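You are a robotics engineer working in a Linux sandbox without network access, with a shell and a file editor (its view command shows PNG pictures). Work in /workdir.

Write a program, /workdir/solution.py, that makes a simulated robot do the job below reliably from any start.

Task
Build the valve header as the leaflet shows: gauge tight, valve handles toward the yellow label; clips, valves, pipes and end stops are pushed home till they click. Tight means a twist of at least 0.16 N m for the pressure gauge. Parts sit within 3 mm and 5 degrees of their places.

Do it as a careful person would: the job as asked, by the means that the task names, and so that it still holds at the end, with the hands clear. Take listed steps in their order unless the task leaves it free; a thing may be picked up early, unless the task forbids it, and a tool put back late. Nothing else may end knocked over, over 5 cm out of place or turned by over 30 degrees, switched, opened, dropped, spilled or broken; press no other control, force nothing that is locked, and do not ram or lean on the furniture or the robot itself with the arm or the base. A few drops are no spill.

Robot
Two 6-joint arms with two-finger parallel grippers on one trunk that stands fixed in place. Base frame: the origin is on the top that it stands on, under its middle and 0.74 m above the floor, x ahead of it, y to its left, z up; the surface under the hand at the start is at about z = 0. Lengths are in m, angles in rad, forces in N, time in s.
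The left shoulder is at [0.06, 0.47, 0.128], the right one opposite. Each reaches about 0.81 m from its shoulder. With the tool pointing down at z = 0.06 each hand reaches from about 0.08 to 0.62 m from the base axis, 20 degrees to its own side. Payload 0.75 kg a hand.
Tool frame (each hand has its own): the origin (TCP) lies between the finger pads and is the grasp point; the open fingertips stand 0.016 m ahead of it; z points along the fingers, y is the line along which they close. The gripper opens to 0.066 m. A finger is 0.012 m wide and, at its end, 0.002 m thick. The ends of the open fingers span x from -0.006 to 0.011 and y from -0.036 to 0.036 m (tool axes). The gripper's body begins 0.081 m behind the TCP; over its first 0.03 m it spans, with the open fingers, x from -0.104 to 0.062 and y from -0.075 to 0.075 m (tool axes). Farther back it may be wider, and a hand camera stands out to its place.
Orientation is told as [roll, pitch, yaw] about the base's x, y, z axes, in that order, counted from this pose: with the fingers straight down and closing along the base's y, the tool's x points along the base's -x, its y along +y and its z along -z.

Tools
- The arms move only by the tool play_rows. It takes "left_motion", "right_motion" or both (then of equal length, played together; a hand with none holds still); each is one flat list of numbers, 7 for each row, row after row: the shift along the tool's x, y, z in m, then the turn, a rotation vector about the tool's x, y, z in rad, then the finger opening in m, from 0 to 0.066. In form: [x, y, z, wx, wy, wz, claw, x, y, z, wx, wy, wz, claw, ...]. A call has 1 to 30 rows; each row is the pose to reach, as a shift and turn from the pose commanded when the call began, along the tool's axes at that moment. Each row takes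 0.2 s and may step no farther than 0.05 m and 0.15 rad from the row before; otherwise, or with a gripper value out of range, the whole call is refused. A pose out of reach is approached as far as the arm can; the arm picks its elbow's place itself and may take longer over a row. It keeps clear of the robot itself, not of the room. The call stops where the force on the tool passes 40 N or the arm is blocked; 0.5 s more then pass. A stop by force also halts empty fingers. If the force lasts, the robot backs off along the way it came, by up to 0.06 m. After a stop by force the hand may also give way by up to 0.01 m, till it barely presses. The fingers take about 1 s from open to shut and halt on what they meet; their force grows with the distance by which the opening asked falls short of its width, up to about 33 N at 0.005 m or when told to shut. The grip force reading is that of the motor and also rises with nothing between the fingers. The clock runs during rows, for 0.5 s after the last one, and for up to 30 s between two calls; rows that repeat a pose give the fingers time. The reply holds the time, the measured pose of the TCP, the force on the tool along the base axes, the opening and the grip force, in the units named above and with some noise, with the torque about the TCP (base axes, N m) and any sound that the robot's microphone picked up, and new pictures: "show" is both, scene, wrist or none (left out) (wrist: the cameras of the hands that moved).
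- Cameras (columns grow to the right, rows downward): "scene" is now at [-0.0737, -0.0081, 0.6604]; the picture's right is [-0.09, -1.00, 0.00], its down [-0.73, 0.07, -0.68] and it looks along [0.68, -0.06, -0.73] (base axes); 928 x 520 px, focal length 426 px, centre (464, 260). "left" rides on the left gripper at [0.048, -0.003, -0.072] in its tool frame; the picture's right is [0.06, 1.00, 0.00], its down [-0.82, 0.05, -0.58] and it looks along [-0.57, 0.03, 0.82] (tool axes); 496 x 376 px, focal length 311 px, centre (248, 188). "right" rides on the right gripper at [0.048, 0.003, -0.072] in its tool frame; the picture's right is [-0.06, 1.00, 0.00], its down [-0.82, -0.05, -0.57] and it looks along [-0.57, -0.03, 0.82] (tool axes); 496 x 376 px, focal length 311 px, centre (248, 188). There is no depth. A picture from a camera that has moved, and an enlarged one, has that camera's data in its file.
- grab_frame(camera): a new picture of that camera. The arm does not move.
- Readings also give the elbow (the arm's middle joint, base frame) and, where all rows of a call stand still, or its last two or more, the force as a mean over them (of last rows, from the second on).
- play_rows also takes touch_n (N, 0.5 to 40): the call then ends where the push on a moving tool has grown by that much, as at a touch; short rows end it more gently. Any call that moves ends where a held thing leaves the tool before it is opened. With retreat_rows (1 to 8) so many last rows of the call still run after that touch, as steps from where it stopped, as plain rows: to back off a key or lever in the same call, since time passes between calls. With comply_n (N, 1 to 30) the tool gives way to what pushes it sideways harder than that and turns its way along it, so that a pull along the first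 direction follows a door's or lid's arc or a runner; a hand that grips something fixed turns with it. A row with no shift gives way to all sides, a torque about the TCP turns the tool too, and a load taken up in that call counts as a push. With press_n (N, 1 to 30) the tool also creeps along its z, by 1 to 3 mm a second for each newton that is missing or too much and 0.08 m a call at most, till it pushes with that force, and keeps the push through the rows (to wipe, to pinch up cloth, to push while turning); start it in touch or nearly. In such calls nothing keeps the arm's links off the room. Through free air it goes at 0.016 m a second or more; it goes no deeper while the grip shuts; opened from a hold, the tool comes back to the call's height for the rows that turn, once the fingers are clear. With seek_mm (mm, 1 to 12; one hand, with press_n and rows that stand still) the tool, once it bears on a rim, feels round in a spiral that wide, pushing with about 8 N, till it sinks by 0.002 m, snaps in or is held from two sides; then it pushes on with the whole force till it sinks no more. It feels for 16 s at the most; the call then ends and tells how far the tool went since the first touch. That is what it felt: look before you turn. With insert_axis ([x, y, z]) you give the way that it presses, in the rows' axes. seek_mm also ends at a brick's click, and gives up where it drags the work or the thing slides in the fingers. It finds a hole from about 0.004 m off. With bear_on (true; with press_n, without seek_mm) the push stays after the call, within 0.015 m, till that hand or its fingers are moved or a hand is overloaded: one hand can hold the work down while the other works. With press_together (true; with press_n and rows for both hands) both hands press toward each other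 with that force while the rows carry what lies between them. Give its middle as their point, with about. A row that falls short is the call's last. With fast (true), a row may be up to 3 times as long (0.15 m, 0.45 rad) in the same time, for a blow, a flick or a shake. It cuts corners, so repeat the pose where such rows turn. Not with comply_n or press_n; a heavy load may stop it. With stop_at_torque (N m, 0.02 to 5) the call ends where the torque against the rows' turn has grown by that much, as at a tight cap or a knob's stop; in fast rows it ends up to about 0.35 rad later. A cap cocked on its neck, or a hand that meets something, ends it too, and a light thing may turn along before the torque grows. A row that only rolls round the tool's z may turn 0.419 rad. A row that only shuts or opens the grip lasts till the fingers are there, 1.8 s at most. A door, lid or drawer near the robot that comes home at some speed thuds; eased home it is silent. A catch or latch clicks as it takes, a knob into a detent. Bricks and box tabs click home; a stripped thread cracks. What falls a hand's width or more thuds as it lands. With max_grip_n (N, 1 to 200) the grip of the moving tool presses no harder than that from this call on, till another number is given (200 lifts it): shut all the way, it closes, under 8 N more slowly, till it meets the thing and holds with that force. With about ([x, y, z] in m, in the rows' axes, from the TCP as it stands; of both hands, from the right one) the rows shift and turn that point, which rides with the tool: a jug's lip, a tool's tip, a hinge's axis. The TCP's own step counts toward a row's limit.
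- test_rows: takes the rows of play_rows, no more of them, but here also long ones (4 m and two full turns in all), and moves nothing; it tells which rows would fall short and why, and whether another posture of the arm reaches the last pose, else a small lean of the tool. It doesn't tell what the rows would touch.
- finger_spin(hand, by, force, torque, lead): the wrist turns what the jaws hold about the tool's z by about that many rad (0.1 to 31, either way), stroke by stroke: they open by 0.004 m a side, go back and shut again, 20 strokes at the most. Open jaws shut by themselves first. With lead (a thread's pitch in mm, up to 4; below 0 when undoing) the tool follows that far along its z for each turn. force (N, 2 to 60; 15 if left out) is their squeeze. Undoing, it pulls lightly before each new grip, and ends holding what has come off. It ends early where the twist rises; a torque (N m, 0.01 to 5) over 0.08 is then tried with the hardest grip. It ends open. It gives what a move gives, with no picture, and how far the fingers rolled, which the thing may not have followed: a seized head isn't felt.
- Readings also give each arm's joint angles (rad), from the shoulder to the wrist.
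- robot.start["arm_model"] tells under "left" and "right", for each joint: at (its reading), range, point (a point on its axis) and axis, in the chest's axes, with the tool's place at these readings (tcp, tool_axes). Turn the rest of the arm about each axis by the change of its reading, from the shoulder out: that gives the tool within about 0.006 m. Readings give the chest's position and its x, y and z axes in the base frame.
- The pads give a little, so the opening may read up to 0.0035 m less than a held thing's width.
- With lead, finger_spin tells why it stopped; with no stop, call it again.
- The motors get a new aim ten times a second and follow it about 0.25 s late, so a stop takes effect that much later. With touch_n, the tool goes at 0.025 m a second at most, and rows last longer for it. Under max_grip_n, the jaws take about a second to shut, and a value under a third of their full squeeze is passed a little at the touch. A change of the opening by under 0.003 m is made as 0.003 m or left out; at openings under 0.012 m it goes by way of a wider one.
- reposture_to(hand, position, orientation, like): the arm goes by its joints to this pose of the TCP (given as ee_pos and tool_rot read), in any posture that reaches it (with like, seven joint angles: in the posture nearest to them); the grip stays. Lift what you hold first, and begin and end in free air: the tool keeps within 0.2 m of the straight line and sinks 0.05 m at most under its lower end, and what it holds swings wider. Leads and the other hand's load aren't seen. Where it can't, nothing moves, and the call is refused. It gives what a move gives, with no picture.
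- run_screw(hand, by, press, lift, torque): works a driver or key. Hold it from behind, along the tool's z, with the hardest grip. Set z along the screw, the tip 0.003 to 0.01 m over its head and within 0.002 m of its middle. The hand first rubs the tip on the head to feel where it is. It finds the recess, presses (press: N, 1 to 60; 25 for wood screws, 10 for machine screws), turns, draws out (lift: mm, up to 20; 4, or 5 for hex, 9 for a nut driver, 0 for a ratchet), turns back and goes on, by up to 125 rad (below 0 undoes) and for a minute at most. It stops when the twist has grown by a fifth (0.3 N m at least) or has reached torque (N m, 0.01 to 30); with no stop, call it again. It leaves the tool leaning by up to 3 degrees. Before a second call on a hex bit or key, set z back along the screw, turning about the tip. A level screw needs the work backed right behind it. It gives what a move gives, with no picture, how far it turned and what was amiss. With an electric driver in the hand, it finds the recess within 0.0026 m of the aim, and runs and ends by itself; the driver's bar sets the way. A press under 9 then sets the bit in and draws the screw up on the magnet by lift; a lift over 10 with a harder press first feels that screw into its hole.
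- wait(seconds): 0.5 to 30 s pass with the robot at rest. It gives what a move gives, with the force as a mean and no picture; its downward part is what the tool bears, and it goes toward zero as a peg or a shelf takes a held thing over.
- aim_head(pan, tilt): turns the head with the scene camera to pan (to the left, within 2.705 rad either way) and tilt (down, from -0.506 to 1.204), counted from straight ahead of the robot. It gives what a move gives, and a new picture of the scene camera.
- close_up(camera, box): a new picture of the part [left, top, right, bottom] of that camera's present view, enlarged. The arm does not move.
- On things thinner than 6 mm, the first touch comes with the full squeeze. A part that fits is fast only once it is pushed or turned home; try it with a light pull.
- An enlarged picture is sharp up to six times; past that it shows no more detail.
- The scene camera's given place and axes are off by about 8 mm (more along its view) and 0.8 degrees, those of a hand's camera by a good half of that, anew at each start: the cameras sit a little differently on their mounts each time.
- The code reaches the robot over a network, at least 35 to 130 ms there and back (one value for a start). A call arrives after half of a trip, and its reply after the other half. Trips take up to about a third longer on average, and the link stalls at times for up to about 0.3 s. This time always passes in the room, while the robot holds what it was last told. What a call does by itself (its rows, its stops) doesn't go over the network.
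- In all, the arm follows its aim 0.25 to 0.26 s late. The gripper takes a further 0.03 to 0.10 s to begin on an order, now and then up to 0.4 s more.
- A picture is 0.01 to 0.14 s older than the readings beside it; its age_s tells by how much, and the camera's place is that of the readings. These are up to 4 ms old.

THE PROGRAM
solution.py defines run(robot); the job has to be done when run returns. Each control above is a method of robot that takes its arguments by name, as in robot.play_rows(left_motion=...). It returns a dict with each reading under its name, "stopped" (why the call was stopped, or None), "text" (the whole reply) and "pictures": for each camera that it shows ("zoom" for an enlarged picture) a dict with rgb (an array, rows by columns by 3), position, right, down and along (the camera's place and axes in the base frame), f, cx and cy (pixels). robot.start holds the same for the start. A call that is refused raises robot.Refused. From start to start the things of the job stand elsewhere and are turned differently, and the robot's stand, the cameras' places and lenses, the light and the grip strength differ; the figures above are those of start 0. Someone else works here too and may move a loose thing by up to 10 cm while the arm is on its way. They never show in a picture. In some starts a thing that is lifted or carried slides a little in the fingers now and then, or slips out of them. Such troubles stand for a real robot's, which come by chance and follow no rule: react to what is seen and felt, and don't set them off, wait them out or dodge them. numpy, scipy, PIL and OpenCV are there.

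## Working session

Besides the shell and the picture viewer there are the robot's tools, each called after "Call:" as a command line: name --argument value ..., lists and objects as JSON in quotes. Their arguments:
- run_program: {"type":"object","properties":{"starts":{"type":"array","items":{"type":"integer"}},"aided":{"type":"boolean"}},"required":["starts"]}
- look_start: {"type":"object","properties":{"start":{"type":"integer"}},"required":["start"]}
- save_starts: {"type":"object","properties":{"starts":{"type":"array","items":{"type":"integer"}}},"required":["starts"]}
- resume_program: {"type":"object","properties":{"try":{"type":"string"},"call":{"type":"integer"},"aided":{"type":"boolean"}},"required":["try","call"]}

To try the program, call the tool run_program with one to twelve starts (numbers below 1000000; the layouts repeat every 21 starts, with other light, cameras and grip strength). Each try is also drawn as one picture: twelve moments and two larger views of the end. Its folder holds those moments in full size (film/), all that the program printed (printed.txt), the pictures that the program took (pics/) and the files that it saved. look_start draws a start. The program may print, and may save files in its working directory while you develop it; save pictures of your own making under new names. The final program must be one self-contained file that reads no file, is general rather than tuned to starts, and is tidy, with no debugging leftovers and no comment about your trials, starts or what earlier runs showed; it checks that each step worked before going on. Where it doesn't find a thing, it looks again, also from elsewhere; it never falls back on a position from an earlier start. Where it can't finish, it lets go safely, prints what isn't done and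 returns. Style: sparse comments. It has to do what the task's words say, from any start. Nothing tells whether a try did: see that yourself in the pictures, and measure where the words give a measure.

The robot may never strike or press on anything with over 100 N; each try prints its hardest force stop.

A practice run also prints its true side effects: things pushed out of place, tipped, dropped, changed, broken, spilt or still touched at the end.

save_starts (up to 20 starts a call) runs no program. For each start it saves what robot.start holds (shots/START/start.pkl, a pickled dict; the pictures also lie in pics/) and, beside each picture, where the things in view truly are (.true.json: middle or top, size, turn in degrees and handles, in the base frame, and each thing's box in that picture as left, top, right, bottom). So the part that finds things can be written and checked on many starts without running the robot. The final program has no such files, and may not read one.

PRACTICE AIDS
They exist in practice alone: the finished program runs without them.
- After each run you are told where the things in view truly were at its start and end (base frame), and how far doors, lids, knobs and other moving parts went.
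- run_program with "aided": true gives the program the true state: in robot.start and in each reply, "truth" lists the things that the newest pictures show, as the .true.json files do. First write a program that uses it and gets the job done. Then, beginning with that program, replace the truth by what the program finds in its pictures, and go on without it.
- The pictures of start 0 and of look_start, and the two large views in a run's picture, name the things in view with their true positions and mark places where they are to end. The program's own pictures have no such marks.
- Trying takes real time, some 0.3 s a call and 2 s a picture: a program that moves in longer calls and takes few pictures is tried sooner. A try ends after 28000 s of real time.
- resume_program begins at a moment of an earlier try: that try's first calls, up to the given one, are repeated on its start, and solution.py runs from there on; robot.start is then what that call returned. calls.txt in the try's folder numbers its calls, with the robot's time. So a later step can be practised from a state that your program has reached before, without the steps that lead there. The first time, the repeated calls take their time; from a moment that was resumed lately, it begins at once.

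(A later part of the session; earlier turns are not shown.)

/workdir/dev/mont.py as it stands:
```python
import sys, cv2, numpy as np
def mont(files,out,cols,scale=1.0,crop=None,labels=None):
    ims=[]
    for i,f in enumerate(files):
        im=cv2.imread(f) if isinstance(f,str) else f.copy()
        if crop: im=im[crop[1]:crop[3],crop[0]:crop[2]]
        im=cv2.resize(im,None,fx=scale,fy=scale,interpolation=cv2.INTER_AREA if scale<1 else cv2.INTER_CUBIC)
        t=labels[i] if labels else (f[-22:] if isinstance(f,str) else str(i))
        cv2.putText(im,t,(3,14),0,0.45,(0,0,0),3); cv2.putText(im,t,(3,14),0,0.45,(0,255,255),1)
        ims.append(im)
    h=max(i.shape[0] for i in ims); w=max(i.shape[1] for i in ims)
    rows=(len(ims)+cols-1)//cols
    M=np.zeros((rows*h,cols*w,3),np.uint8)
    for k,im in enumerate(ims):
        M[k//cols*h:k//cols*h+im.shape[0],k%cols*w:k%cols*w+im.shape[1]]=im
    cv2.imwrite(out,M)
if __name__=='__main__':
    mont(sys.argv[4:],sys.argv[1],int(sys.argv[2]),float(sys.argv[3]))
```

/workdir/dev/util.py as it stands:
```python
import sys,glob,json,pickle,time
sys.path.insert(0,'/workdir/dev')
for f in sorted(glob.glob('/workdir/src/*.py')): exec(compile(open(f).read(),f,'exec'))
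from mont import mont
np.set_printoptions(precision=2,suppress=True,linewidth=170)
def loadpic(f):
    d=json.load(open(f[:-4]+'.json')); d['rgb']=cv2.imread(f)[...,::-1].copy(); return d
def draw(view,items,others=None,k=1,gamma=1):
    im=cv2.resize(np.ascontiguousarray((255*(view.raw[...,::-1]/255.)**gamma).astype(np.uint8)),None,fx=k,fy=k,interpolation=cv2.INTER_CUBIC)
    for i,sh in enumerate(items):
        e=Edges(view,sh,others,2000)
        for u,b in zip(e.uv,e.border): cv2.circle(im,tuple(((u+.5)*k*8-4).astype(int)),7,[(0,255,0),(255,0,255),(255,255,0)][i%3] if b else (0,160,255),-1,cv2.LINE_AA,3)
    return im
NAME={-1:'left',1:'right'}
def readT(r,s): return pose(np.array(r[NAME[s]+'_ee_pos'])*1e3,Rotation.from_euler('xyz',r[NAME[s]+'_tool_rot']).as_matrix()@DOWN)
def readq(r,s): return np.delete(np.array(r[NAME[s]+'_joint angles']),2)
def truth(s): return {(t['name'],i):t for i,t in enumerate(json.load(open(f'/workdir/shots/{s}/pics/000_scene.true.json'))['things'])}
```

```bash
cd /workdir; cat src/e_bench.py src/f_hand.py
```

```text
# ---------------------------------------------------------------- the bench

TABLE = np.array([[200., -600], [720, 600]])
FOUND = .42


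class Bench:
    """Where everything is, as last seen."""

    def __init__(self):
        self.board = self.mount = None
        self.clutter = []
        self.parts = make_parts()

    def __getitem__(self, name):
        return next(p for p in self.parts if p.name == name)

    def base(self):
        return None if self.board is None else BOARD.at(self.board) + MOUNT.at(self.mount)

    def shape(self, *without):
        placed = [p.shape.at(p.T) for p in self.parts if p.T is not None and p not in without]
        return join([self.base()] + self.clutter + placed)

    def ground(self, p):
        if self.board is None:
            return BOARD_TOP
        x, y, _ = apply(inv(self.board), p)
        if abs(x) < 55 and abs(y) < 170:
            return BOARD_TOP + 16
        return BOARD_TOP * (BOARD_X[0] < x < BOARD_X[1] and abs(y) < BOARD_Y)

    def straddles(self, part, T):
        """Whether a part at T hangs so far over an edge that it may have tipped."""
        c = part.centre(T)
        return len({self.ground(c + .6 * (p - c)) for p in apply(T, part.skin[::7])}) > 1

    def settled(self, part, T, ray):
        """The pose T, slid along the line of sight till the part lies on what is under it."""
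        under = self.base().only(self.base().kind == BOX).near(part.centre(T), part.radius + 40)
        step = ray / abs(ray[2])
        P = apply(T, part.skin)
        for s in np.arange(P[:, 2].min() + 1, -30, -.5):
            if under.distance(P + s * step).min(initial=9) > -1.3:
                break
        return shifted(T, (s - 1) * step)


class Search:
    """Looks for a part in one view, by the colours that the known things leave unexplained."""

    def __init__(self, view, bench, part, hidden=None):
        self.view, self.bench, self.part = view, bench, part
        self.known = join([bench.shape(part), hidden])
        self.cell = max(1.4, part.radius / 22)
        far = view.depth(view.on_level(view.centre if view.T[2, 2] < -.3 else view.size * [.5, 0], 20))
        self.scale = max(1., self.cell * view.f / far)
        size = tuple(np.round(view.size / self.scale).astype(int))
        self.maps = {s: cv2.resize(view.stuff[s], size, interpolation=cv2.INTER_AREA) for s in part.stuffs}
        self.free = np.ones(size[::-1], np.float32)
        if self.known is not None:
            k = self.known
            top = k.hulls()[..., 2].max(1)
            flat = (k.stuff == WOOD) | ((top < BOARD_TOP + 18) & (k.half.max(1) > 60) & (k.half.max(1) < 200))
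            self.free -= view.paint(k.only(~flat), self.scale)
            for s in self.maps:
                same = (k.stuff == s) | ((s == GREY) & (k.stuff == BLACK))
                self.maps[s] *= self.free * (1 - cv2.dilate(view.paint(k.only(same), self.scale), np.ones((3, 3))))
        self.any = np.max(list(self.maps.values()), 0)

    def seeds(self, near=None):
        view, blur = self.view, self.part.radius / self.cell / 2.5
        heat = np.prod([cv2.GaussianBlur(m, (0, 0), blur) for m in self.maps.values()], 0) ** (1 / len(self.maps))
        if len(self.maps) == 1:
            heat = heat - cv2.GaussianBlur(self.any, (0, 0), 2.5 * blur)
        rows, columns = np.nonzero((heat == cv2.dilate(heat, np.ones((int(3 * blur) | 1,) * 2))) & (heat > .02))
        out = []
        for i in np.argsort(-heat[rows, columns]):
            uv = (np.array([columns[i], rows[i]]) + .5) * self.scale - .5
            p = view.on_level(uv, 25)
            if view.rays(uv)[2] < 0 and (p[:2] > TABLE[0]).all() and (p[:2] < TABLE[1] + 15).all():
                if near is None or norm((p - near)[:2]) < self.part.radius + 15:
                    out.append(uv)
        return out[:4]

    def match(self, T, reach):
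        """How well the colours agree with the part at T, at the best shift within reach cells."""
        view, shape = self.view, self.part.shape.at(T)
        uv = (view.project(shape.hulls().reshape(-1, 3)) + .5) / self.scale - .5
        lo, hi = np.floor(uv.min(0)).astype(int) - 3, np.ceil(uv.max(0)).astype(int) + 4
        if (hi - lo).max() > 160:
            return -1., np.zeros(2)
        grid = np.dstack(np.meshgrid(np.arange(lo[0], hi[0]), np.arange(lo[1], hi[1])))
        first, far = shape.cast(view.eye, view.eye + view.rays((grid.reshape(-1, 2) + .5) * self.scale - .5))
        label = np.where(np.isfinite(far), shape.stuff[first], -1).reshape(grid.shape[:2])
        inside = (label >= 0) & (label < WOOD)
        rim = (cv2.dilate((label >= 0).astype(np.uint8), np.ones((7, 7))) > 0) & (label < 0)

        def total(image, template):
            window = cv2.warpAffine(image, np.c_[np.eye(2), reach - lo], tuple(hi - lo + 2 * reach), flags=cv2.INTER_NEAREST)
            return cv2.matchTemplate(window, template.astype(np.float32), cv2.TM_CCORR)

        score = sum(total(m, label == s) for s, m in self.maps.items()) - .25 * total(self.free, inside)
        score = score / (inside.sum() + 1) - .6 * total(self.any, rim) / (rim.sum() + 1)
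        _, best, _, at = cv2.minMaxLoc(score.astype(np.float32))
        return best, (np.array(at) - reach) * self.scale

    def placed(self, rest, uv):
        height = self.part.centre(rest)[2]
        level = self.bench.ground(self.view.on_level(uv, BOARD_TOP + height))
        return shifted(rest, self.view.on_level(uv, level + height) - height * Z)

    def polish(self, T, shift=2., spin=7.):
        """The part's pose near T, and how sure that is."""
        part, view = self.part, self.view
        tilt = 10 if self.bench.straddles(part, T) and part.radius < 100 else 1.5
        S = leeway([shift, shift, .3], [tilt, tilt, spin])
        fit = Fit([view], part.shape, T, S, self.known, part.middle, tries=200)
        return fit.score + .6 * self.match(fit.T, 0)[0] - .002 * fit.x @ fit.x, fit.T

    def find(self, near=None, keep=2):
        step = 7.5 if self.part.radius > 100 else 15
        guesses = []
        for uv in self.seeds(near):
            for rest in self.part.lying(step):
                score, shift = self.match(self.placed(rest, uv), 16)
                guesses.append((score, self.placed(rest, uv + shift)))
        guesses.sort(key=lambda g: -g[0])
        chosen = []
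        for score, T in guesses:
            alike = [C for C in chosen if norm(C[2, :3] - T[2, :3]) < .1]
            if score > max(.08, .55 * guesses[0][0]) and len(alike) < keep and all(unlike(self.part, T, C) > 1 for C in chosen):
                chosen.append(T)
        return max((self.polish(T, self.cell * 1.5, step / 2) for T in chosen), key=lambda f: f[0], default=(0., None))


def unlike(part, A, B):
    """How far two poses of a part differ; 1 is 10 mm or 35 degrees."""
    turned = np.arccos(np.clip((np.einsum('ij,nij->n', A[:3, :3], (B @ part.twins)[:, :3, :3]).max() - 1) / 2, -1, 1))
    return max(norm(part.centre(A) - part.centre(B)) / 10, turned / (35 * DEG))


# ---------------------------------------------------------------- one arm

SAG = np.array([0, 45, 23, 90, 60, 0]) * 1e-3
PLAY = np.array([5, 3, 8, 2.5, 2.6, 8]) * 1e-3
PLAY_LOADED = np.array([0, 20, 0, 0, 0, 0]) * 1e-3
STIFFNESS = np.array([150, 195, 215, 50, 70, 15]) * 1e3
MIDDLE = np.array([425., 0, 14])


class Trouble(Exception):
    """A step went wrong and has to be looked at anew."""


class Hand:
    """One arm. Joint angles are as read, poses are true ones, by what the hand camera has shown."""

    def __init__(self, robot, side):
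        self.robot, self.side = robot, side
        self.name = 'left' if side == LEFT else 'right'
        self.take(robot.start)
        self.aim, self.opening = self.read, OPEN
        self.lens, self.gain = lens(side), 1.
        self.trim = np.zeros((2, 6))
        self.held, self.grip, self.load = None, None, 0.
        self.heard = ''
        # joint offsets, the bench's shift and turn, and what is left at the tool
        self.error = np.zeros(16)
        self.doubt = np.diag(np.r_[[2 * DEG] * 6, 8, 8, 5, .5 * DEG, [1] * 3, [.35 * DEG] * 3] ** 2)
        self.seen_at = self.q

    def take(self, reply):
        get = lambda key: np.array(reply[f'{self.name}_{key}'], float)
        self.read = pose(get('ee_pos') * 1e3, Rotation.from_euler('xyz', get('tool_rot')).as_matrix() @ DOWN)
        self.q = inverse(self.side, self.read)[0]
        self.width, self.force, self.torque = float(get('width')) * 1e3, get('force'), get('torque')
        self.reply = reply

    def frames(self, error):
        return shifted(turn(error[9] * Z, MIDDLE), error[6:9]), pose(error[10:13], rot(error[13:]))

    def pose(self, q=None, error=None):
        error = self.error if error is None else error
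        world, tool = self.frames(error)
        return world @ forward(self.side, (self.q if q is None else q) + error[:6]) @ tool

    def solve(self, T):
        """Joint angles for tool poses, and the room that is left to the limits (below 0 is out of reach)."""
        world, tool = self.frames(self.error)
        q, short = inverse(self.side, inv(world) @ T @ inv(tool))
        q = q - self.error[:6]
        q[..., 3::2] = (q[..., 3::2] + PI) % (2 * PI) - PI
        return q, np.minimum(q - LOW, HIGH - q).min(-1) - short / 100

    def points(self, q, opening):
        return apply(self.frames(self.error)[0], arm_points(self.side, q + self.error[:6], opening))

    def shape(self):
        T = self.pose()
        _, wrist, elbow = links(self.side, self.q + self.error[:6])
        arm = [rod(32, -20, norm(b - a), BLACK, a, unit(b - a)) for a, b in ((wrist, elbow), (elbow, shoulder(self.side)))]
        return (finger_shape(self.width) + GRIPPER).at(T) + Shape(arm)

    def slope(self, q):
        T = self.pose(q)
        return np.array([np.r_[gap(T, self.pose(q, self.error + e))] for e in 1e-5 * np.eye(16)]).T * 1e5

    def leeway(self):
        """How far the tool may be from where it is thought to be, after the way since the last look."""
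        fade = np.exp(-norm(self.q - self.seen_at) / 1.5)
        self.seen_at = self.q
        self.error[10:] *= fade
        keep = np.r_[np.ones(10), np.full(6, fade)]
        self.doubt = self.doubt * np.outer(keep, keep) + np.diag((1 - keep ** 2) * np.r_[np.zeros(10), [1] * 3, [.35 * DEG] * 3] ** 2)
        H = self.slope(self.q)
        return np.linalg.cholesky(H @ self.doubt @ H.T + np.diag([.5] * 3 + [.2 * DEG] * 3) ** 2)

    def correct(self, T, cov):
        for _ in range(2):
            H = self.slope(self.q)
            K = self.doubt @ H.T @ np.linalg.inv(H @ self.doubt @ H.T + cov)
            if _ == 0:
                before = self.error
            self.error = before + K @ (np.r_[gap(self.pose(), T)] + H @ (self.error - before))
        self.doubt = self.doubt - K @ H @ self.doubt

    def command(self, q, way, force):
        """What to ask of the soft joints so that they come to q, going this way and exerting this force."""
        T = forward(self.side, q[:, None] + 1e-4 * np.eye(7, 6, -1))
        tip, body = T[..., :3, 3], T[..., 2, 3] - 100 * T[..., 2, 2]
        lever = (body[:, :1] - body[:, 1:]) * 10
        torque = np.einsum('nji,ni->nj', (tip[:, 1:] - tip[:, :1]) * 1e4, np.broadcast_to(force + self.load * Z, (len(q), 3)))
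        trim = self.trim.mean(0) + way * (self.trim[1] - self.trim[0]) / 2
        return q - SAG * lever + way * (PLAY + PLAY_LOADED * np.abs(lever)) + torque / STIFFNESS + trim

    def send(self, aims, opening=None, **options):
        """Plays commanded poses; tells why the robot stopped, if it did."""
        self.opening = self.opening if opening is None else float(np.clip(opening, 0, OPEN))
        rows, last = [], self.aim
        for T in aims:
            v, w = gap(last, T)
            n = int(max(norm(v) / 48, norm(w) / .145)) + 1
            rows += [blend(last, T, (i + 1) / n) for i in range(n)]
            last = T
        for i in range(0, len(rows), 30):
            steps = [inv(self.aim) @ T for T in rows[i:i + 30]]
            motion = [float(v) for D in steps for v in (*D[:3, 3] / 1e3, *rotvec(D), self.opening / 1e3)]
            reply = self.robot.play_rows(**{self.name + '_motion': motion}, **options)
            self.take(reply)
            self.heard += sound(reply)
            self.aim = self.aim @ steps[-1]
            why = reply['stopped'] or next((key for key in reply if 'out of reach' in key), None)
            if why:
                self.aim = self.read
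                return why

    def follow(self, path, opening=None, learn=True, **options):
        """Goes along joint angles and leaves the joints at rest in the middle of their friction."""
        path = np.array(path)
        steps = np.diff(np.vstack([self.q, path]), axis=0)
        way = np.zeros_like(steps)
        for i, step in enumerate(steps):
            way[i] = np.where(np.abs(step) > 2e-4, np.sign(step), way[i - 1])
        moved = np.abs(path - self.q).max(0) > 4e-4
        way *= moved
        self.trim *= np.exp(-np.abs(steps).sum(0).max() / 2)
        rows = np.vstack([path, path[-1], path[-1]]), np.vstack([way, way[-1], 0 * way[-1]])
        why = self.send(forward(self.side, self.command(*rows, np.zeros(3))), opening, **options)
        if why:
            raise Trouble(why)
        if learn:
            miss = np.clip(path[-1] - self.q, -.012, .012) * moved
            self.trim += miss * np.where(way[-1] == np.array([[-1], [1]]), .6, .3)

    def straight(self, T, step=25., start=None):
        start = self.pose() if start is None else start
        v, w = gap(start, T)
        n = int(max(norm(v) / step, norm(w) * 250 / step)) + 1
        q, room = self.solve(np.array([blend(start, T, (i + 1) / n) for i in range(n)]))
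        if room.min() < -.05 or np.abs(np.diff(np.vstack([self.solve(start)[0], q]), axis=0)).max() > 1:
            raise Trouble('out of reach')
        return q

    def slide(self, T, step=25., **options):
        self.follow(self.straight(T, step), **options)

    def settle(self, T, point=(0, 0, 0), within=.5, tries=5):
        """Brings a point that rides with the tool to its place, by the three big joints; tells what is left."""
        for i in range(tries + 1):
            miss = apply(T, point) - apply(self.pose(), point)
            if norm(miss * [1, 1, .4]) < within or i == tries:
                return miss
            P = (self.pose(self.q + 1e-4 * np.eye(4, 6, -1)) @ np.r_[point, 1])[:, :3]
            step = np.linalg.solve((P[1:] - P[0]).T * 1e4, miss)
            step[np.abs(step) * [550, 250, 300] < .35 * within] = 0
            self.follow([self.q + np.r_[step, 0, 0, 0]])

    def jaws(self, opening, **options):
        why = self.send([self.aim] * 2, opening, **options)
        if why:
            raise Trouble(why)

    def rest_at(self, q):
        """Goes to joint angles that lie in free air, which also makes sure of the commanded pose."""
        self.aim = forward(self.side, q)
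        turns = Rotation.from_matrix(self.aim[:3, :3] @ DOWN).as_euler('xyz')
        self.take(self.robot.reposture_to(hand=self.name, position=list(self.aim[:3, 3] / 1e3), orientation=list(turns),
                                          like=list(np.insert(q, 2, 0))))

    def view(self, around=None, radius=0):
        """A picture by the hand camera, enlarged on a ball if one is given."""
        if around is None:
            picture = self.robot.grab_frame(camera=self.name)['pictures'][self.name]
        else:
            picture = enlarge(self.robot, self.name, self.pose() @ self.lens, self.wide, around, radius, 3)
        view = View(picture, self.gain)
        self.q = inverse(self.side, view.told @ inv(lens(self.side)))[0]
        view.T = self.pose() @ self.lens
        return view


def sound(reply):
    return ' '.join(line for line in reply['text'].lower().splitlines() if 'sound' in line or 'heard' in line)


def enlarge(robot, camera, T, wide, around, radius, most):
    L = apply(inv(T), around)
    centre = wide.centre + wide.f * L[:2] / L[2]
    half = wide.size / 2 * np.clip(2 * radius * wide.f / L[2] / wide.size[1], 1 / most, 1)
    centre = np.clip(centre, half, wide.size - half)
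    return robot.close_up(camera=camera, box=[int(round(v)) for v in np.r_[centre - half, centre + half]])['pictures']['zoom']
```

```bash
cd /workdir; cat src/g_plan.py util.py layout.py; cat solution.py | tail -80
```

```text
# ---------------------------------------------------------------- grips and plans

PAD = np.array([3., 0, 7])
BACK, SPARE = 55., 12.
REGRIP = 6.


class Grips:
    """Tool poses in a part's axes, as kinds by twins, with their widths and costs; firm ones will do to fit it."""

    def __init__(self, part):
        rows = []
        for centre, across, width, cost, firm in self.pinches(part):
            base = frame(-Z if abs(across[2]) < .9 else X, np.cross(across, -Z if abs(across[2]) < .9 else X))
            for pitch in np.arange(-180, 180, 7.5 if part.kind == 'valve' else 15 if part.kind == 'header' else 11.25):
                for flip in (0, PI)[:1 if part.round and abs(across[2]) < .9 else 2]:
                    R = base @ rot(pitch * DEG * Y) @ rot(flip * Z)
                    rows.append((pose(centre - R @ PAD, R), width, cost, firm))
        T, self.width, self.cost, self.firm = (np.array(a) for a in zip(*rows))
        free = np.ones(len(T), bool)
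        for back in (0, 8, 18, 32):
            P = hand_points(T @ pose(-back * Z), np.minimum(self.width + SPARE, OPEN))
            free &= (part.shape.distance(P.reshape(-1, 3)).min(0).reshape(len(T), -1) - HAND[:, 4] - WARY[:len(HAND)] / 2).min(1) > .3
        self.width, self.cost, self.firm = self.width[free], self.cost[free], self.firm[free]
        self.T = part.twins @ T[free, None]

    @staticmethod
    def pinches(part):
        p = lambda *v: np.array(v, float)
        if part.kind == 'header':
            yield from ((p(0, y, 1), X, 25.4, abs(y + 3) / 25, True) for y in (-3, -30, 25, -50, 45))
            yield from ((p(0, y, 25), heading(a * DEG), 15.8, 3 + abs(y + 3) / 20, True) for y in (-23, 32) for a in range(0, 180, 15))
        elif part.kind == 'clip':
            yield p(0, 0, 12), X, 46, 0, True
            yield from ((p(0, 0, 15), heading(a * DEG), 20, 1.5, False) for a in (90,))
        elif part.kind == 'gauge':
            yield p(.8, 0, 45), Y, 50, 0, True
            yield p(.8, 0, 50), X, 22.5, 0, True
            yield from ((p(.8, 0, 45), rot(a * DEG * X) @ Y, 50, 1, False) for a in (-40, -20, 20, 40))
        elif part.kind == 'valve':
            yield from ((p(0, 0, 31) + 6.6 * heading(a), heading(a), 37.3, 0, True) for a in (16.3 * DEG, 0))
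            yield p(0, 0, 38), Y, 23, .5, True
            yield p(0, 0, 31), Z, 62, 4, False
        elif part.kind == 'pipe':
            yield from ((p(0, 0, z), Y, 16, cost, True) for z, cost in ((55, 0), (70, .3)))
        else:
            yield p(0, 0, 12.5), Y, 24, 0, True
            yield p(0, 0, 11), Z, 22, 2, False


def clearance(obstacles, P, radii, reach=25.):
    """Least gap between balls (poses by balls by 3) and the obstacles or the table, for each pose."""
    least = np.minimum(P[..., 2] - radii, reach)
    lo, hi = obstacles.hulls().min(1), obstacles.hulls().max(1)
    flat, r = P.reshape(-1, 3), np.broadcast_to(radii, P.shape[:-1]).ravel()
    least = least.ravel()
    pad = (r + reach)[:, None]
    upper, lower = flat + pad, flat - pad
    for k in np.flatnonzero((lo < upper.max(0)).all(1) & (hi > lower.min(0)).all(1)):
        i = np.flatnonzero(upper[:, 1] > lo[k, 1])
        i = i[(lower[i] < hi[k]).all(1) & (upper[i] > lo[k]).all(1)]
        if len(i):
            least[i] = np.minimum(least[i], obstacles.only([k]).distance(flat[i])[0] - r[i])
    return least.reshape(P.shape[:-1]).min(-1)


def lift_of(part):
    return {'header': 36., 'pipe': 28., 'valve': 28.}.get(part.kind, 22.)


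class Planner:
    """Finds the grips, and the places to put a part down between them, that bring it to a goal."""

    def __init__(self, bench, hands, part, goals, extra=(), avoid=()):
        self.bench, self.hands, self.part, self.avoid = bench, hands, part, avoid
        self.obstacles = bench.shape(part)
        self.grips = part.grips = getattr(part, 'grips', None) or Grips(part)
        self.goals, self.extra = goals, list(extra)
        self.finish = np.min([self.table(T, True) for T in goals], 0) + np.where(self.grips.firm, 0, np.inf)
        self.places = None

    def rate(self, hand, tools, widths, exact, level=0.):
        """Cost of holding the part, and of coming and going, with each of these tool poses."""
        cost = np.full(len(tools), np.inf)
        i = np.flatnonzero(tools[:, 2, 2] < .3)
        poses = np.array([tools[i], tools[i] @ pose(-BACK * Z), pose(lift_of(self.part) * Z) @ tools[i]])
        q, room = hand.solve(poses)
        room = np.where(np.abs(q - q[0]).max((0, 2)) < 1, room.min(0), -1)
        keep = np.flatnonzero(room > 0)
        opening = np.minimum(widths[i[keep]] + SPARE, OPEN)
        gaps = (hand_points(poses[0, keep], opening)[..., 2] - (RADII + WARY)[:len(HAND)]).min(1, initial=99) - level
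        keep, opening, gaps = keep[gaps > 0], opening[gaps > 0], gaps[gaps > 0]
        if exact and len(keep):
            path = np.array([q[0, keep] + s * (q[n, keep] - q[0, keep]) for n, s in ((1, 0), (1, .2), (1, .5), (1, 1), (2, 1))])
            gaps = clearance(self.obstacles, hand.points(path, opening), RADII + WARY, 6).min(0)
        i, room, lean = i[keep], room[keep], np.arccos(-tools[i[keep], 2, 2])
        cost[i] = np.where(gaps > 0, 2 * ramp(gaps, 3, 0) + 3 * ramp(room, .3, 0) ** 2 + .7 * lean ** 2, np.inf)
        return cost

    def costs(self, hand, T, exact):
        g = self.grips
        level = 0 if exact else apply(T, self.part.skin)[:, 2].min()
        return self.rate(hand, (T @ g.T).reshape(-1, 4, 4), np.repeat(g.width, g.T.shape[1]), exact, level).reshape(g.T.shape[:2])

    def table(self, T, exact):
        return np.array([self.costs(hand, T, exact).min(1) for hand in self.hands])

    def free_places(self):
        bench, part = self.bench, self.part
        tall = self.obstacles.only(self.obstacles.hulls()[..., 2].max(1) > BOARD_TOP + 3)
        spots = np.array([(x, y, 0.) for x in np.arange(300, 601, 20) for y in np.arange(-480, 481, 20)])
        spots[:, 2] = [bench.ground(p) for p in spots]
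        margin = min(part.radius, 40) + 22
        level = [all(bench.ground(p + margin * heading(a)) == p[2] for a in np.arange(8) * PI / 4) for p in spots]
        space = tall.distance(spots + 12 * Z).min(0)
        merit = np.where(level & (space > margin - 5) & (spots[:, 2] <= BOARD_TOP), np.minimum(space, 75), -np.inf)
        merit -= ramp(np.hypot(spots[:, 0] - 60, np.abs(spots[:, 1]) - 470), 480, 720) * 25
        if part.T is not None:
            merit -= np.linalg.norm(spots - part.centre(), axis=1) / 40
        out = list(self.extra)
        for _ in range(7):
            best = spots[merit.argmax()]
            if merit.max() == -np.inf:
                break
            merit[np.linalg.norm(spots - best, axis=1) < 110] = -np.inf
            for rest in part.lying(15 if part.kind in ('valve', 'header') else 30):
                T = shifted(rest, best)
                P = apply(T, part.skin[::3])
                if self.stays(rest) and tall.distance(P).min() > 8 and not bench.straddles(part, T):
                    out.append(T)
        return out

    def stays(self, rest):
        upright = rest[2, 2] > .9
        return {'header': upright, 'pipe': False}.get(self.part.kind, True)

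    def survey_places(self):
        if self.places is None:
            self.places = self.free_places()
            self.exact = np.zeros(len(self.places), bool)
            self.tables = np.array([self.table(T, False) for T in self.places]).reshape(-1, *self.finish.shape)
            rolls = [self.part.round and abs(T[2, 2]) < .5 or self.part.kind in ('valve', 'gauge') and T[2, 2] > .9 for T in self.places]
            self.toll = REGRIP + 1.5 * np.array(rolls)

    def onward(self):
        """The cost from each place on, and from each grip on."""
        held = self.finish + self.grips.cost
        lying = np.full(len(self.places), np.inf)
        for _ in range(3 * bool(self.places)):
            lying = (self.tables + held).min((1, 2)) + self.toll
            held = np.minimum(self.finish, (self.tables + lying[:, None, None]).min(0)) + self.grips.cost
        return lying, held

    def confirmed(self, place, lying, held):
        """Checks the places of the best plan from this place on for obstacles; true if all had been checked."""
        for _ in range(4):
            if not self.exact[place]:
                self.tables[place], self.exact[place] = self.table(self.places[place], True), True
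                return False
            h, c = np.unravel_index((self.tables[place] + held).argmin(), held.shape)
            via = self.tables[:, h, c] + lying
            if self.finish[h, c] <= via.min():
                break
            place = via.argmin()
        return True

    def pick(self):
        """The hand, the tool's pose in the part's axes and the width for the next grip."""
        g, part = self.grips, self.part
        first = np.array([self.costs(hand, part.T, True) for hand in self.hands])
        for side, T in self.avoid:
            D = np.linalg.norm((part.T @ g.T - T)[..., :3, :3], axis=(-1, -2))
            first[[hand.side for hand in self.hands].index(side)] += 2.5 * np.exp(-(D / .5) ** 2)
        held = self.finish + g.cost
        if (first.min(2) + held).min() > REGRIP + 1:
            self.survey_places()
            while self.places:
                lying, held = self.onward()
                h, c = np.unravel_index((first.min(2) + held).argmin(), held.shape)
                via = self.tables[:, h, c] + lying
                if self.finish[h, c] <= via.min() or self.confirmed(via.argmin(), lying, held):
                    break
        total = first + held[..., None]
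        h, c, t = np.unravel_index(total.argmin(), total.shape)
        self.total = total.min()
        if not np.isfinite(self.total):
            raise Trouble(f'no grip brings the {part.name} to its place')
        return self.hands[h], g.T[c, t], g.width[c], g.firm[c]

    def put(self, hand, firm):
        """Where to take the held part, and whether that is a goal."""
        def best(T, exact):
            poses = T @ self.part.twins
            level = 0 if exact else apply(T, self.part.skin)[:, 2].min()
            cost = self.rate(hand, poses @ hand.grip, np.full(len(poses), hand.width), exact, level)
            cost += .1 * np.abs(hand.solve(poses @ hand.grip)[0] - hand.q).max(1)
            return cost.min(), poses[cost.argmin()]

        cost, goal = min((best(T, True) for T in self.goals), key=lambda b: b[0])
        cost += 0 if firm else np.inf
        if cost > REGRIP + 2:
            self.survey_places()
            found = [best(T, False) for T in self.places]
            checked = set()
            while self.places:
                lying, held = self.onward()
                via = np.array([c for c, _ in found]) + lying
                i = int(via.argmin())
                if not via[i] < cost:
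                    break
                if i not in checked:
                    found[i] = best(self.places[i], True)
                    checked.add(i)
                elif self.confirmed(i, lying, held):
                    return found[i][1], False
        if not np.isfinite(cost):
            raise Trouble(f'no way on with the {self.part.name} as it is held')
        return goal, True


def route(hand, goal, obstacles, opening):
    """Joint angles along a free way to the goal, arched as high as it needs to be."""
    def gaps(path):
        least = clearance(obstacles, hand.points(path, opening), RADII + WARY)
        if hand.held is None:
            return least
        T = hand.pose(path) @ inv(hand.grip)
        P = hand.held.skin[::3] @ np.swapaxes(T[:, :3, :3], 1, 2) + T[:, None, :3, 3]
        return np.minimum(least, clearance(obstacles, P, 1.))

    def spaced(corners, step):
        fine = np.concatenate([np.linspace(a, b, 40, endpoint=False) for a, b in zip(corners, corners[1:])] + [corners[-1:]])
        P = hand.points(fine, opening)[:, [0, len(HAND) - 4, len(HAND) - 1]]
        way = np.r_[0, np.cumsum(np.linalg.norm(np.diff(P, axis=0), axis=-1).max(1) + 1e-6)]
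        at = np.linspace(0, way[-1], int(way[-1] / step) + 2)
        return np.array([np.interp(at, way, joint) for joint in fine.T]).T, np.minimum(at, way[-1] - at)

    def raised(q, by):
        for inward in (0, .3, .7, 1.2):
            T = hand.pose(q)
            up, room = hand.solve(shifted(T, by * (Z + inward * unit((shoulder(hand.side) - T[:3, 3]) * [1, 1, 0]))))
            if room > 0 and np.abs(up - q).max() < 1.2:
                return up
        return q - np.array([0, by / 500, 0, 0, 0, 0])

    start = hand.q
    heights = [hand.pose(q)[2, 3] for q in (start, goal)]
    ways = [[start, goal]]
    for top in np.arange(min(heights) + 30, 380, 35):
        a, b = (raised(q, max(top - z, 15)) for q, z in zip((start, goal), heights))
        ways += [[start, a, b, goal], [start, a, (a + b) / 2 - [0, .25, 0, 0, 0, 0], b, goal]]
    for _ in range(40):
        a, b = (raised(q, RNG.uniform(20, 200)) for q in (start, goal))
        ways.append([start, a, np.clip((a + b) / 2 + RNG.normal(size=6) * [.3, .25, .25, .5, .4, .8], LOW, HIGH), b, goal])
    ends = np.minimum(gaps(np.array([start, goal])).min(), 6) - 3
    best = -np.inf, None
    for corners in ways:
        path, far = spaced(corners, 12)
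        margin = (gaps(path) - np.minimum(ends + far / 5, 16)).min()
        best = max(best, (margin, corners), key=lambda b: b[0])
        if margin > 0:
            break
    if best[0] < -8:
        raise Trouble('no free way')
    path, _ = spaced(best[1], 8)
    at, i = [], 0
    while i < len(path) - 1:
        i += int(np.clip(1 + min(i, len(path) - 1 - i) / 2.5, 1, 5 if hand.held is None else 4))
        at.append(min(i, len(path) - 1))
    return path[at]
HAND = hand_balls()
RADII = np.r_[HAND[:, 4], [46, 40, 36, 36, 36, 40, 52], [42] * 4]
WARY = np.r_[np.clip((15 - HAND[:, 2]) / 16, 0, 8), [10] * 11]


def hand_points(T, opening):
    P = HAND[:, :3] + np.multiply.outer(opening, np.outer(HAND[:, 3], Y))
    return P @ np.swapaxes(T[..., :3, :3], -1, -2) + T[..., None, :3, 3]


def arm_points(side, q, opening):
    T, wrist, elbow = links(side, q)
    fore = [wrist + (elbow - wrist) * s for s in np.linspace(1 / 7, 1, 7)]
    upper = [elbow + (shoulder(side) - elbow) * s for s in (.2, .4, .6, .8)]
    return np.concatenate([hand_points(T, opening), np.stack(fore + upper, -2)], -2)

import pickle
def run(robot):
    st={'r':robot.start}; N={LEFT:'left',RIGHT:'right'}
    def read(s):
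        r=st['r']; return pose(np.array(r[N[s]+'_ee_pos'])*1e3,Rotation.from_euler('xyz',r[N[s]+'_tool_rot']).as_matrix()@DOWN)
    cmd={}; log=[]
    def keep(tag,s,r,**k):
        if 'left_ee_pos' in r: st['r']=r
        log.append(dict(tag=tag,side=s,cmd=cmd.get(s),r={a:b for a,b in r.items() if a!='text'},**k))
    def post(s,T):
        cmd[s]=T; keep('post',s,robot.reposture_to(hand=N[s],position=list(T[:3,3]/1e3),orientation=list(Rotation.from_matrix(T[:3,:3]@DOWN).as_euler('xyz'))))
    def rows(s,Ts,w=66,tag='move',**kw):
        for i in range(0,len(Ts),30):
            m=[]
            for T in Ts[i:i+30]:
                D=inv(cmd[s])@T; m+=list(D[:3,3]/1e3)+list(rotvec(D))+[w/1e3]
            q0=inverse(s,cmd[s])[0]; cmd[s]=T
            keep(tag,s,robot.play_rows(**{N[s]+'_motion':[float(x) for x in m]},**(kw if i+30>=len(Ts) else {})),q0=q0)
    def goq(s,q,**kw):
        q0=inverse(s,cmd[s])[0]; Ts=forward(s,np.linspace(q0,q,200)); out=[]; last=cmd[s]
        for a,b in zip(Ts[:-1],Ts[1:]):
            v,w=gap(last,b)
            if norm(v)>45 or norm(w)>.14: out.append(a); last=a
        rows(s,out+[Ts[-1]],**kw)
    park={s:pose([350,-540*s,270],DOWN) for s in N}
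    for s in N: post(s,park[s])
    r=robot.aim_head(pan=0,tilt=.85); keep('head',0,r); v=View(r['pictures']['scene'])
    for y in (230,-230):
        c=v.project(np.array([450.,y,20])); h=v.f/426*np.array([928,520])/6
        keep('tile',0,robot.close_up(camera='scene',box=[int(a) for a in np.r_[c-h,c+h]]))
    print(sorted(log[-1]['r']))
    for s in N:
        for w in (66,40,24,8): rows(s,[cmd[s]]*4,w,tag='fingers',show='wrist')
    if STAGE>0:
      rng=np.random.default_rng(1)
      for s in N:
        n=0
        while n<22:
            t=rng.uniform(0,55)*DEG; a=rng.uniform(-PI,PI); z=heading(a)*np.sin(t)-Z*np.cos(t)
            R=frame(z,heading(rng.uniform(-PI,PI))); look=R@[-.5749,0,.8175]
            if look[2]>-.5: continue
            aim=np.array([rng.choice([425,425,590]),rng.uniform(-130,130),40]); T=pose(aim-look*rng.uniform(150,230)+R@[-48,0,72]-R@[0,0,0]*1.,R)
            T=shifted(T,R@[-30,0,0])
            q,room=inverse(s,T)
            if room<.1: continue
            P=arm_points(s,np.linspace(inverse(s,cmd[s])[0],q,30),66.); low=P[...,2]-RADII
            if low[:,:-4].min()<125 or ((P[...,0]-RADII<320-low*.55)&(low<285)&(abs(P[...,1])<380))[:,:-4].any(): 
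                if rng.random()<.01: goq(s,inverse(s,pose([430,-200*s,230],DOWN))[0])
                continue
            goq(s,q,tag='look',show='wrist'); n+=1
        goq(s,inverse(s,pose([430,-300*s,250],DOWN))[0]); goq(s,inverse(s,park[s])[0])
      s=RIGHT
      for T in (pose([425,-10,70],rot(Z*.9)@rot(Y*-.7)@DOWN),pose([425,-38,70],DOWN)):
        goq(s,inverse(s,shifted(T,Z*40))[0],w=0); goq(s,inverse(s,T)[0],w=0)
        for dz in list(range(0,-60,-5))+list(range(-60,11,10)):
            rows(s,[shifted(T,Z*dz)]*3,0,tag='press')
            if st['r']['stopped']: break
        post(s,shifted(T,Z*40))
      goq(s,inverse(s,pose([430,-300*s,250],DOWN))[0]); post(s,park[s])
    s=LEFT
    goq(s,inverse(s,pose([450,300,260],DOWN))[0])
    goq(s,inverse(s,pose([400,110,230],frame([-.25,-.3,-1],X)))[0],tag='leaflet',show='wrist')
    pickle.dump(log,open('log.pkl','wb'))
STAGE=1cat: util.py: No such file or directory
cat: layout.py: No such file or directory
```

```bash
cd /workdir; ls dev view | head -80; cat dev/util.py dev/layout.py dev/base0.py; cat shots/0/pics/*scene.true.json | head -c 3000
```

```text
dev:
base0.py
bias.pkl
bias.py
collect.py
geo.py
geo2.py
geo3.py
geo4.py
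geo5.py
layout.py
mont.py
t.py
t2.py
util.py

view:
a.png
b.png
import sys,glob,json,pickle,time
sys.path.insert(0,'/workdir/dev')
for f in sorted(glob.glob('/workdir/src/*.py')): exec(compile(open(f).read(),f,'exec'))
from mont import mont
np.set_printoptions(precision=2,suppress=True,linewidth=170)
def loadpic(f):
    d=json.load(open(f[:-4]+'.json')); d['rgb']=cv2.imread(f)[...,::-1].copy(); return d
def draw(view,items,others=None,k=1,gamma=1):
    im=cv2.resize(np.ascontiguousarray((255*(view.raw[...,::-1]/255.)**gamma).astype(np.uint8)),None,fx=k,fy=k,interpolation=cv2.INTER_CUBIC)
    for i,sh in enumerate(items):
        e=Edges(view,sh,others,2000)
        for u,b in zip(e.uv,e.border): cv2.circle(im,tuple(((u+.5)*k*8-4).astype(int)),7,[(0,255,0),(255,0,255),(255,255,0)][i%3] if b else (0,160,255),-1,cv2.LINE_AA,3)
    return im
NAME={-1:'left',1:'right'}
def readT(r,s): return pose(np.array(r[NAME[s]+'_ee_pos'])*1e3,Rotation.from_euler('xyz',r[NAME[s]+'_tool_rot']).as_matrix()@DOWN)
def readq(r,s): return np.delete(np.array(r[NAME[s]+'_joint angles']),2)
def truth(s): return {(t['name'],i):t for i,t in enumerate(json.load(open(f'/workdir/shots/{s}/pics/000_scene.true.json'))['things'])}
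exec(open("/workdir/dev/util.py").read())
class FakeRobot:
    def __init__(s,st): s.start=pickle.load(open(f'/workdir/shots/{st}/start.pkl','rb'))
def alltruth(st):
    out={}
    for k in (st,st+21):
        if k<40:
            for c in ('scene','left','right'):
                for t in json.load(open(f'/workdir/shots/{k}/pics/000_{c}.true.json'))['things']:
                    out[t['name'],round(t['centre'][0],2) if 'clip' in t['name'] else 0,round(t['centre'][1],1) if 'clip' in t['name'] else 0]=t
    return list(out.values())
def bench_of(st):
    b=Bench(); tr=alltruth(st); get=lambda n:[t for t in tr if n in t['name']]
    C=lambda t:np.array(t['centre'])*1e3
    my=C(get('header mount')[0])[1]; M=b.board=b.mount=pose([425,my,14]); t=get('leaflet')[0]
    b.clutter=[TRAY.at(M@pose([-125,445,-14])),LEAFLET.at(pose(C(t)*[1,1,0],rot(Z*(t['yaw']-90)*DEG)))]
    clips=get('clip')
    for p in b.parts:
        t=clips.pop() if p.kind=='clip' and clips else ([x for x in get(p.kind) if (p.colour or '') in x['name'] and (p.kind!='header' or 'brass' in x['name'])]+[None])[0]
        if t is None or (p.kind=='clip' and 'clip' not in t['name']): print('missing',st,p.name); continue
        yaw,tilt=t['yaw']*DEG,t['tilt']*DEG; R=rot(Z*yaw)
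        if p.kind=='header': R=rot(Z*(yaw-PI/2)); mid=[0,-9,8.5]
        elif p.kind=='clip': R=rot(Z*(yaw+PI/2)); mid=[0,0,9.5]
        elif p.kind=='pipe': mid=[0,0,42.5]
        elif p.kind=='stop': R=R@rot(X*tilt); mid=[0,0,11]
        elif p.kind=='gauge': mid=[0,0,35]; R=frame(heading(yaw-PI/2),-Z) if t['tilt']>45 else rot(Z*(yaw-PI/2))
        else:
            mid=[6.6,0,31]; R=rot(Z*(yaw-PI/2))
            if t['tilt']>45:
                a=heading(yaw+PI/2); a=a*np.sin(tilt)+Z*abs(np.cos(tilt))*np.sign(a[0]); R=frame(a,heading(yaw)-.29*Z)
        p.T=pose(C(t)-R@mid,R)
        if p.kind!='pipe': p.T=b.settled(p,p.T,-Z)
    return b
def goals_of(b,p):
    H=b.mount@pose([0,0,41]); extra=[]
    if p.kind=='header': return [H],[H@FLIP]
    if p.kind=='clip': return [b.mount@pose([0,y,43]) for y in (-SADDLE_Y,SADDLE_Y) if not any(c.home and abs(c.T[1,3]-b.mount[1,3]-y)<9 for c in b.parts if c.kind=='clip')],[]
    if p.kind=='gauge': return [H@pose([0,STUD_Y,20],rot(Z*a*DEG)) for a in range(0,360,15)],[]
    return [H@pose([0,SPIGOT_Y[p.colour],{'valve':16,'pipe':62,'stop':133}[p.kind]])],[]
ORDER=['header','first clip','second clip','gauge','blue valve','white valve','red valve','red pipe','white pipe','blue pipe','red stop','white stop','blue stop']
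if __name__=='__main__':
  for st in map(int,sys.argv[1:]):
    b=bench_of(st); hands=[Hand(FakeRobot(st),s) for s in (LEFT,RIGHT)]; line=f'{st} my{b.mount[1,3]:.0f}'; t0=time.time()
    for h in hands: h.q=h.solve(pose([350,-540*h.side,270],DOWN))[0]
    for n in ORDER:
        p=b[n]; gs,ex=goals_of(b,p); line+=' |'+(n[0]+n.split()[-1][0] if ' ' in n else n[:2])
        try:
            if p.T is None: raise Trouble('?')
            for k in range(5):
                pl=Planner(b,hands,p,gs,ex); h,G,w,firm=pl.pick()
                if k==0: line+=f' {pl.total:.0f}:'
                h.q=route(h,h.solve(p.T@G@pose(-BACK*Z))[0],b.shape(),w+SPARE)[-1]
                h.grip,h.width,h.held=G,w,p; h.q=h.solve(shifted(p.T@G,Z*lift_of(p)))[0]
                T,done=pl.put(h,firm); line+=f'{h.name[0]}{w:.0f}'+('' if done else '>')
                route(h,h.solve(shifted(T@G,Z*lift_of(p)))[0],b.shape(p),w)
                p.T=T; h.held=None; h.q=h.solve(T@G@pose(-BACK*Z))[0]
                if done: break
        except Trouble as e: line+=' FAIL('+str(e)[:9]+')'; h.held=None
        p.T=gs[0] if p.kind!='clip' or not done else p.T; p.home=True
    print(line,f'{time.time()-t0:.0f}s',flush=True)
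import numpy as np, cv2, pickle
from scipy.spatial.transform import Rotation as Rot
R0=np.diag([-1.,1,-1])
def rot_of(rpy): return Rot.from_euler('xyz',rpy).as_matrix()@R0
def rpy_of(R): return Rot.from_matrix(R@R0).as_euler('xyz')
def Rz(a): return Rot.from_rotvec([0,0,a]).as_matrix()
def Ry(a): return Rot.from_rotvec([0,a,0]).as_matrix()
def Rx(a): return Rot.from_rotvec([a,0,0]).as_matrix()
class B:
    def __init__(s,robot):
        s.r=robot; s.last=robot.start; s.claw={'left':.066,'right':.066}
    def pose(s,h): return np.array(s.last[h+'_ee_pos']),rot_of(s.last[h+'_tool_rot'])
    def go(s,h,p,R=None,claw=None,step=.04,**kw):
        p0,Ra=s.pose(h)
        if R is None: R=Ra
        if claw is not None: s.claw[h]=claw
        d=Ra.T@(np.array(p)-p0); w=Rot.from_matrix(Ra.T@R).as_rotvec()
        n=int(max(1,np.ceil(np.linalg.norm(d)/step),np.ceil(np.linalg.norm(w)/.14)))
        rows=[]
        for i in range(1,n+1): rows+=list(d*i/n)+list(w*i/n)+[s.claw[h]]
        s.last=s.r.play_rows(**{h+'_motion':[float(x) for x in rows]},**kw)
        return s.last
SH={'left':np.array([.06,.47,.128]),'right':np.array([.06,-.47,.128])}
SG={'left':-1.,'right':1.}
LO=np.array([-3.054,-1.815,.035,-3.054,-1.832,-3.054]); HI=np.array([3.054,1.221,3.106,3.054,2.199,3.054])
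TOOL=np.array([[0,0,1.],[0,1,0],[-1,0,0]])
def fk(h,q):
    s=SG[h]
    A=Rz(s*q[0])@Ry(q[1]); el=SH[h]+A@[.06,0,.3]
    Bm=A@Ry(q[2]-np.pi/2); wr=el+Bm@[.3,0,0]
    C=Bm@Rx(s*q[3])@Ry(q[4])@Rx(s*q[5])
    return wr+C@[.1997,0,0],C@TOOL,el,wr
def ik(h,p,R):
    s=SG[h]; C=R@TOOL.T; w=np.array(p)-C[:,0]*.1997-SH[h]
    a=np.arctan2(w[1],w[0]); r=np.hypot(w[0],w[1]); d=np.hypot(r,w[2]); L=np.hypot(.06,.3)
    c=(L*L+d*d-.09)/(2*L*d)
    if abs(c)>1: return []
    up=np.arctan2(w[2],r)+np.arccos(c); q1=np.pi/2-up-np.arctan2(.06,.3)
    fe=np.arctan2(w[2]-L*np.sin(up),r-L*np.cos(up)); q2=np.pi/2-q1-fe
    M=(Rz(a)@Ry(-fe)).T@C
    out=[]
    for sg in (1,-1):
        q4=sg*np.arccos(np.clip(M[0,0],-1,1)); q3=np.arctan2(sg*M[1,0],-sg*M[2,0]); q5=np.arctan2(sg*M[0,1],sg*M[0,2])
        out.append(np.array([s*a,q1,q2,s*q3,q4,s*q5]))
    return out
def margin(q): return min((q-LO).min(),(HI-q).min())
def joints(rd,h): return np.delete(np.array(rd[h+'_joint angles']),2)
{"time_s": 0.0, "things": [{"name": "brass header", "centre": [0.575, 0.041, 0.039], "size": [0.318, 0.032, 0.049], "yaw": 90.0, "tilt": 0, "foot_top_z": [0.014, 0.063], "box": [336, 226, 492, 257]}, {"name": "saddle clip", "centre": [0.558, -0.192, 0.024], "size": [0.02, 0.046, 0.019], "yaw": -107.0, "tilt": 0, "foot_top_z": [0.014, 0.033], "box": [521, 233, 533, 254]}, {"name": "saddle clip", "centre": [0.611, 0.258, 0.024], "size": [0.02, 0.046, 0.019], "yaw": -19.0, "tilt": 0, "foot_top_z": [0.014, 0.033], "box": [315, 233, 326, 246]}, {"name": "pressure gauge", "centre": [0.6, 0.36, 0.049], "size": [0.05, 0.023, 0.07], "yaw": 90.0, "tilt": 0, "foot_top_z": [0.014, 0.084], "box": [246, 221, 271, 252]}, {"name": "red push-fit valve", "centre": [0.599, -0.235, 0.024], "size": [0.024, 0.038, 0.062], "yaw": 164.0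, "tilt": 90, "foot_top_z": [0.007, 0.04], "box": [529, 219, 542, 236]}, {"name": "white push-fit valve", "centre": [0.632, -0.054, 0.024], "size": [0.024, 0.038, 0.062], "yaw": 69.0, "tilt": 90, "foot_top_z": [0.007, 0.04], "box": [449, 217, 467, 231]}, {"name": "blue push-fit valve", "centre": [0.293, -0.196, 0.01], "size": [0.024, 0.038, 0.062], "yaw": 173.0, "tilt": 90, "foot_top_z": [-0.007, 0.026], "box": [537, 346, 576, 370]}, {"name": "red pipe length", "centre": [0.52, 0.285, 0.057], "size": [0.016, 0.016, 0.085], "yaw": 90.0, "tilt": 0, "foot_top_z": [0.014, 0.099], "box": [276, 241, 296, 272]}, {"name": "white pipe length", "centre": [0.445, 0.285, 0.057], "size": [0.016, 0.016, 0.085], "yaw": 90.0, "tilt": 0, "foot_top_z": [0.014, 0.099], "box": [267, 271, 288, 302]}, {"name": "blue pipe length", "centre": [0.37, 0.285, 0.057], "size": [0.016, 0.016, 0.085], "yaw": 90.0, "tilt": 0, "foot_top_z": [0.014, 0.099], "box": [256, 306, 280, 337]}, {"name": "red end stop", "centre": [0.478, -0.335, 0.011], "size": [0.024, 0.024, 0.022], "yaw": 102.0, "tilt": 0, "foot_top_z": [0.0, 0.022], "box": [596, 264, 611, 279]}, {"name": "white end stop", "centre": [0.522, 0.369, 0.025], "size": [0.024, 0.024, 0.022], "yaw": 15.0, "tilt": 0, "foot_top_z": [0.014, 0.036], "box": [241, 265, 257, 281]}, {"name": "blue end stop", "centre": [0.482, -0.27, 0.025], "size": [0.024, 0.024, 0.022], "yaw": -21.0, "tilt": 0, "foot_top_z": [0.014, 0.036], "box": [566, 260, 580, 275]}, {"name": "leaflet", "centre": [0.168, -0.022, 0.133], "size": [0.42, 0.193, 0.265], "yaw": 92.0, "tilt": 0, "foot_top_z": [0.0, 0.265], "box": [238, 370, 675, 520]}, {"name": "header mount", "centre": [0.425, 0.05, 0.042], "size": [0.34, 0.11, 0.056], "yaw": 90.0, "tilt": 0, "foot_top_z": [0.014, 0.07], "box":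 [313, 271, 507, 335]}, {"name": "valve header board", "centre": [0.485, 0.05, 0.016], "size": [0.7, 0.33, 0.032], "yaw": 90.0, "tilt": 0, "foot_top_z": [0.0, 0.032], "box": [201, 219, 612, 372]}]}
```

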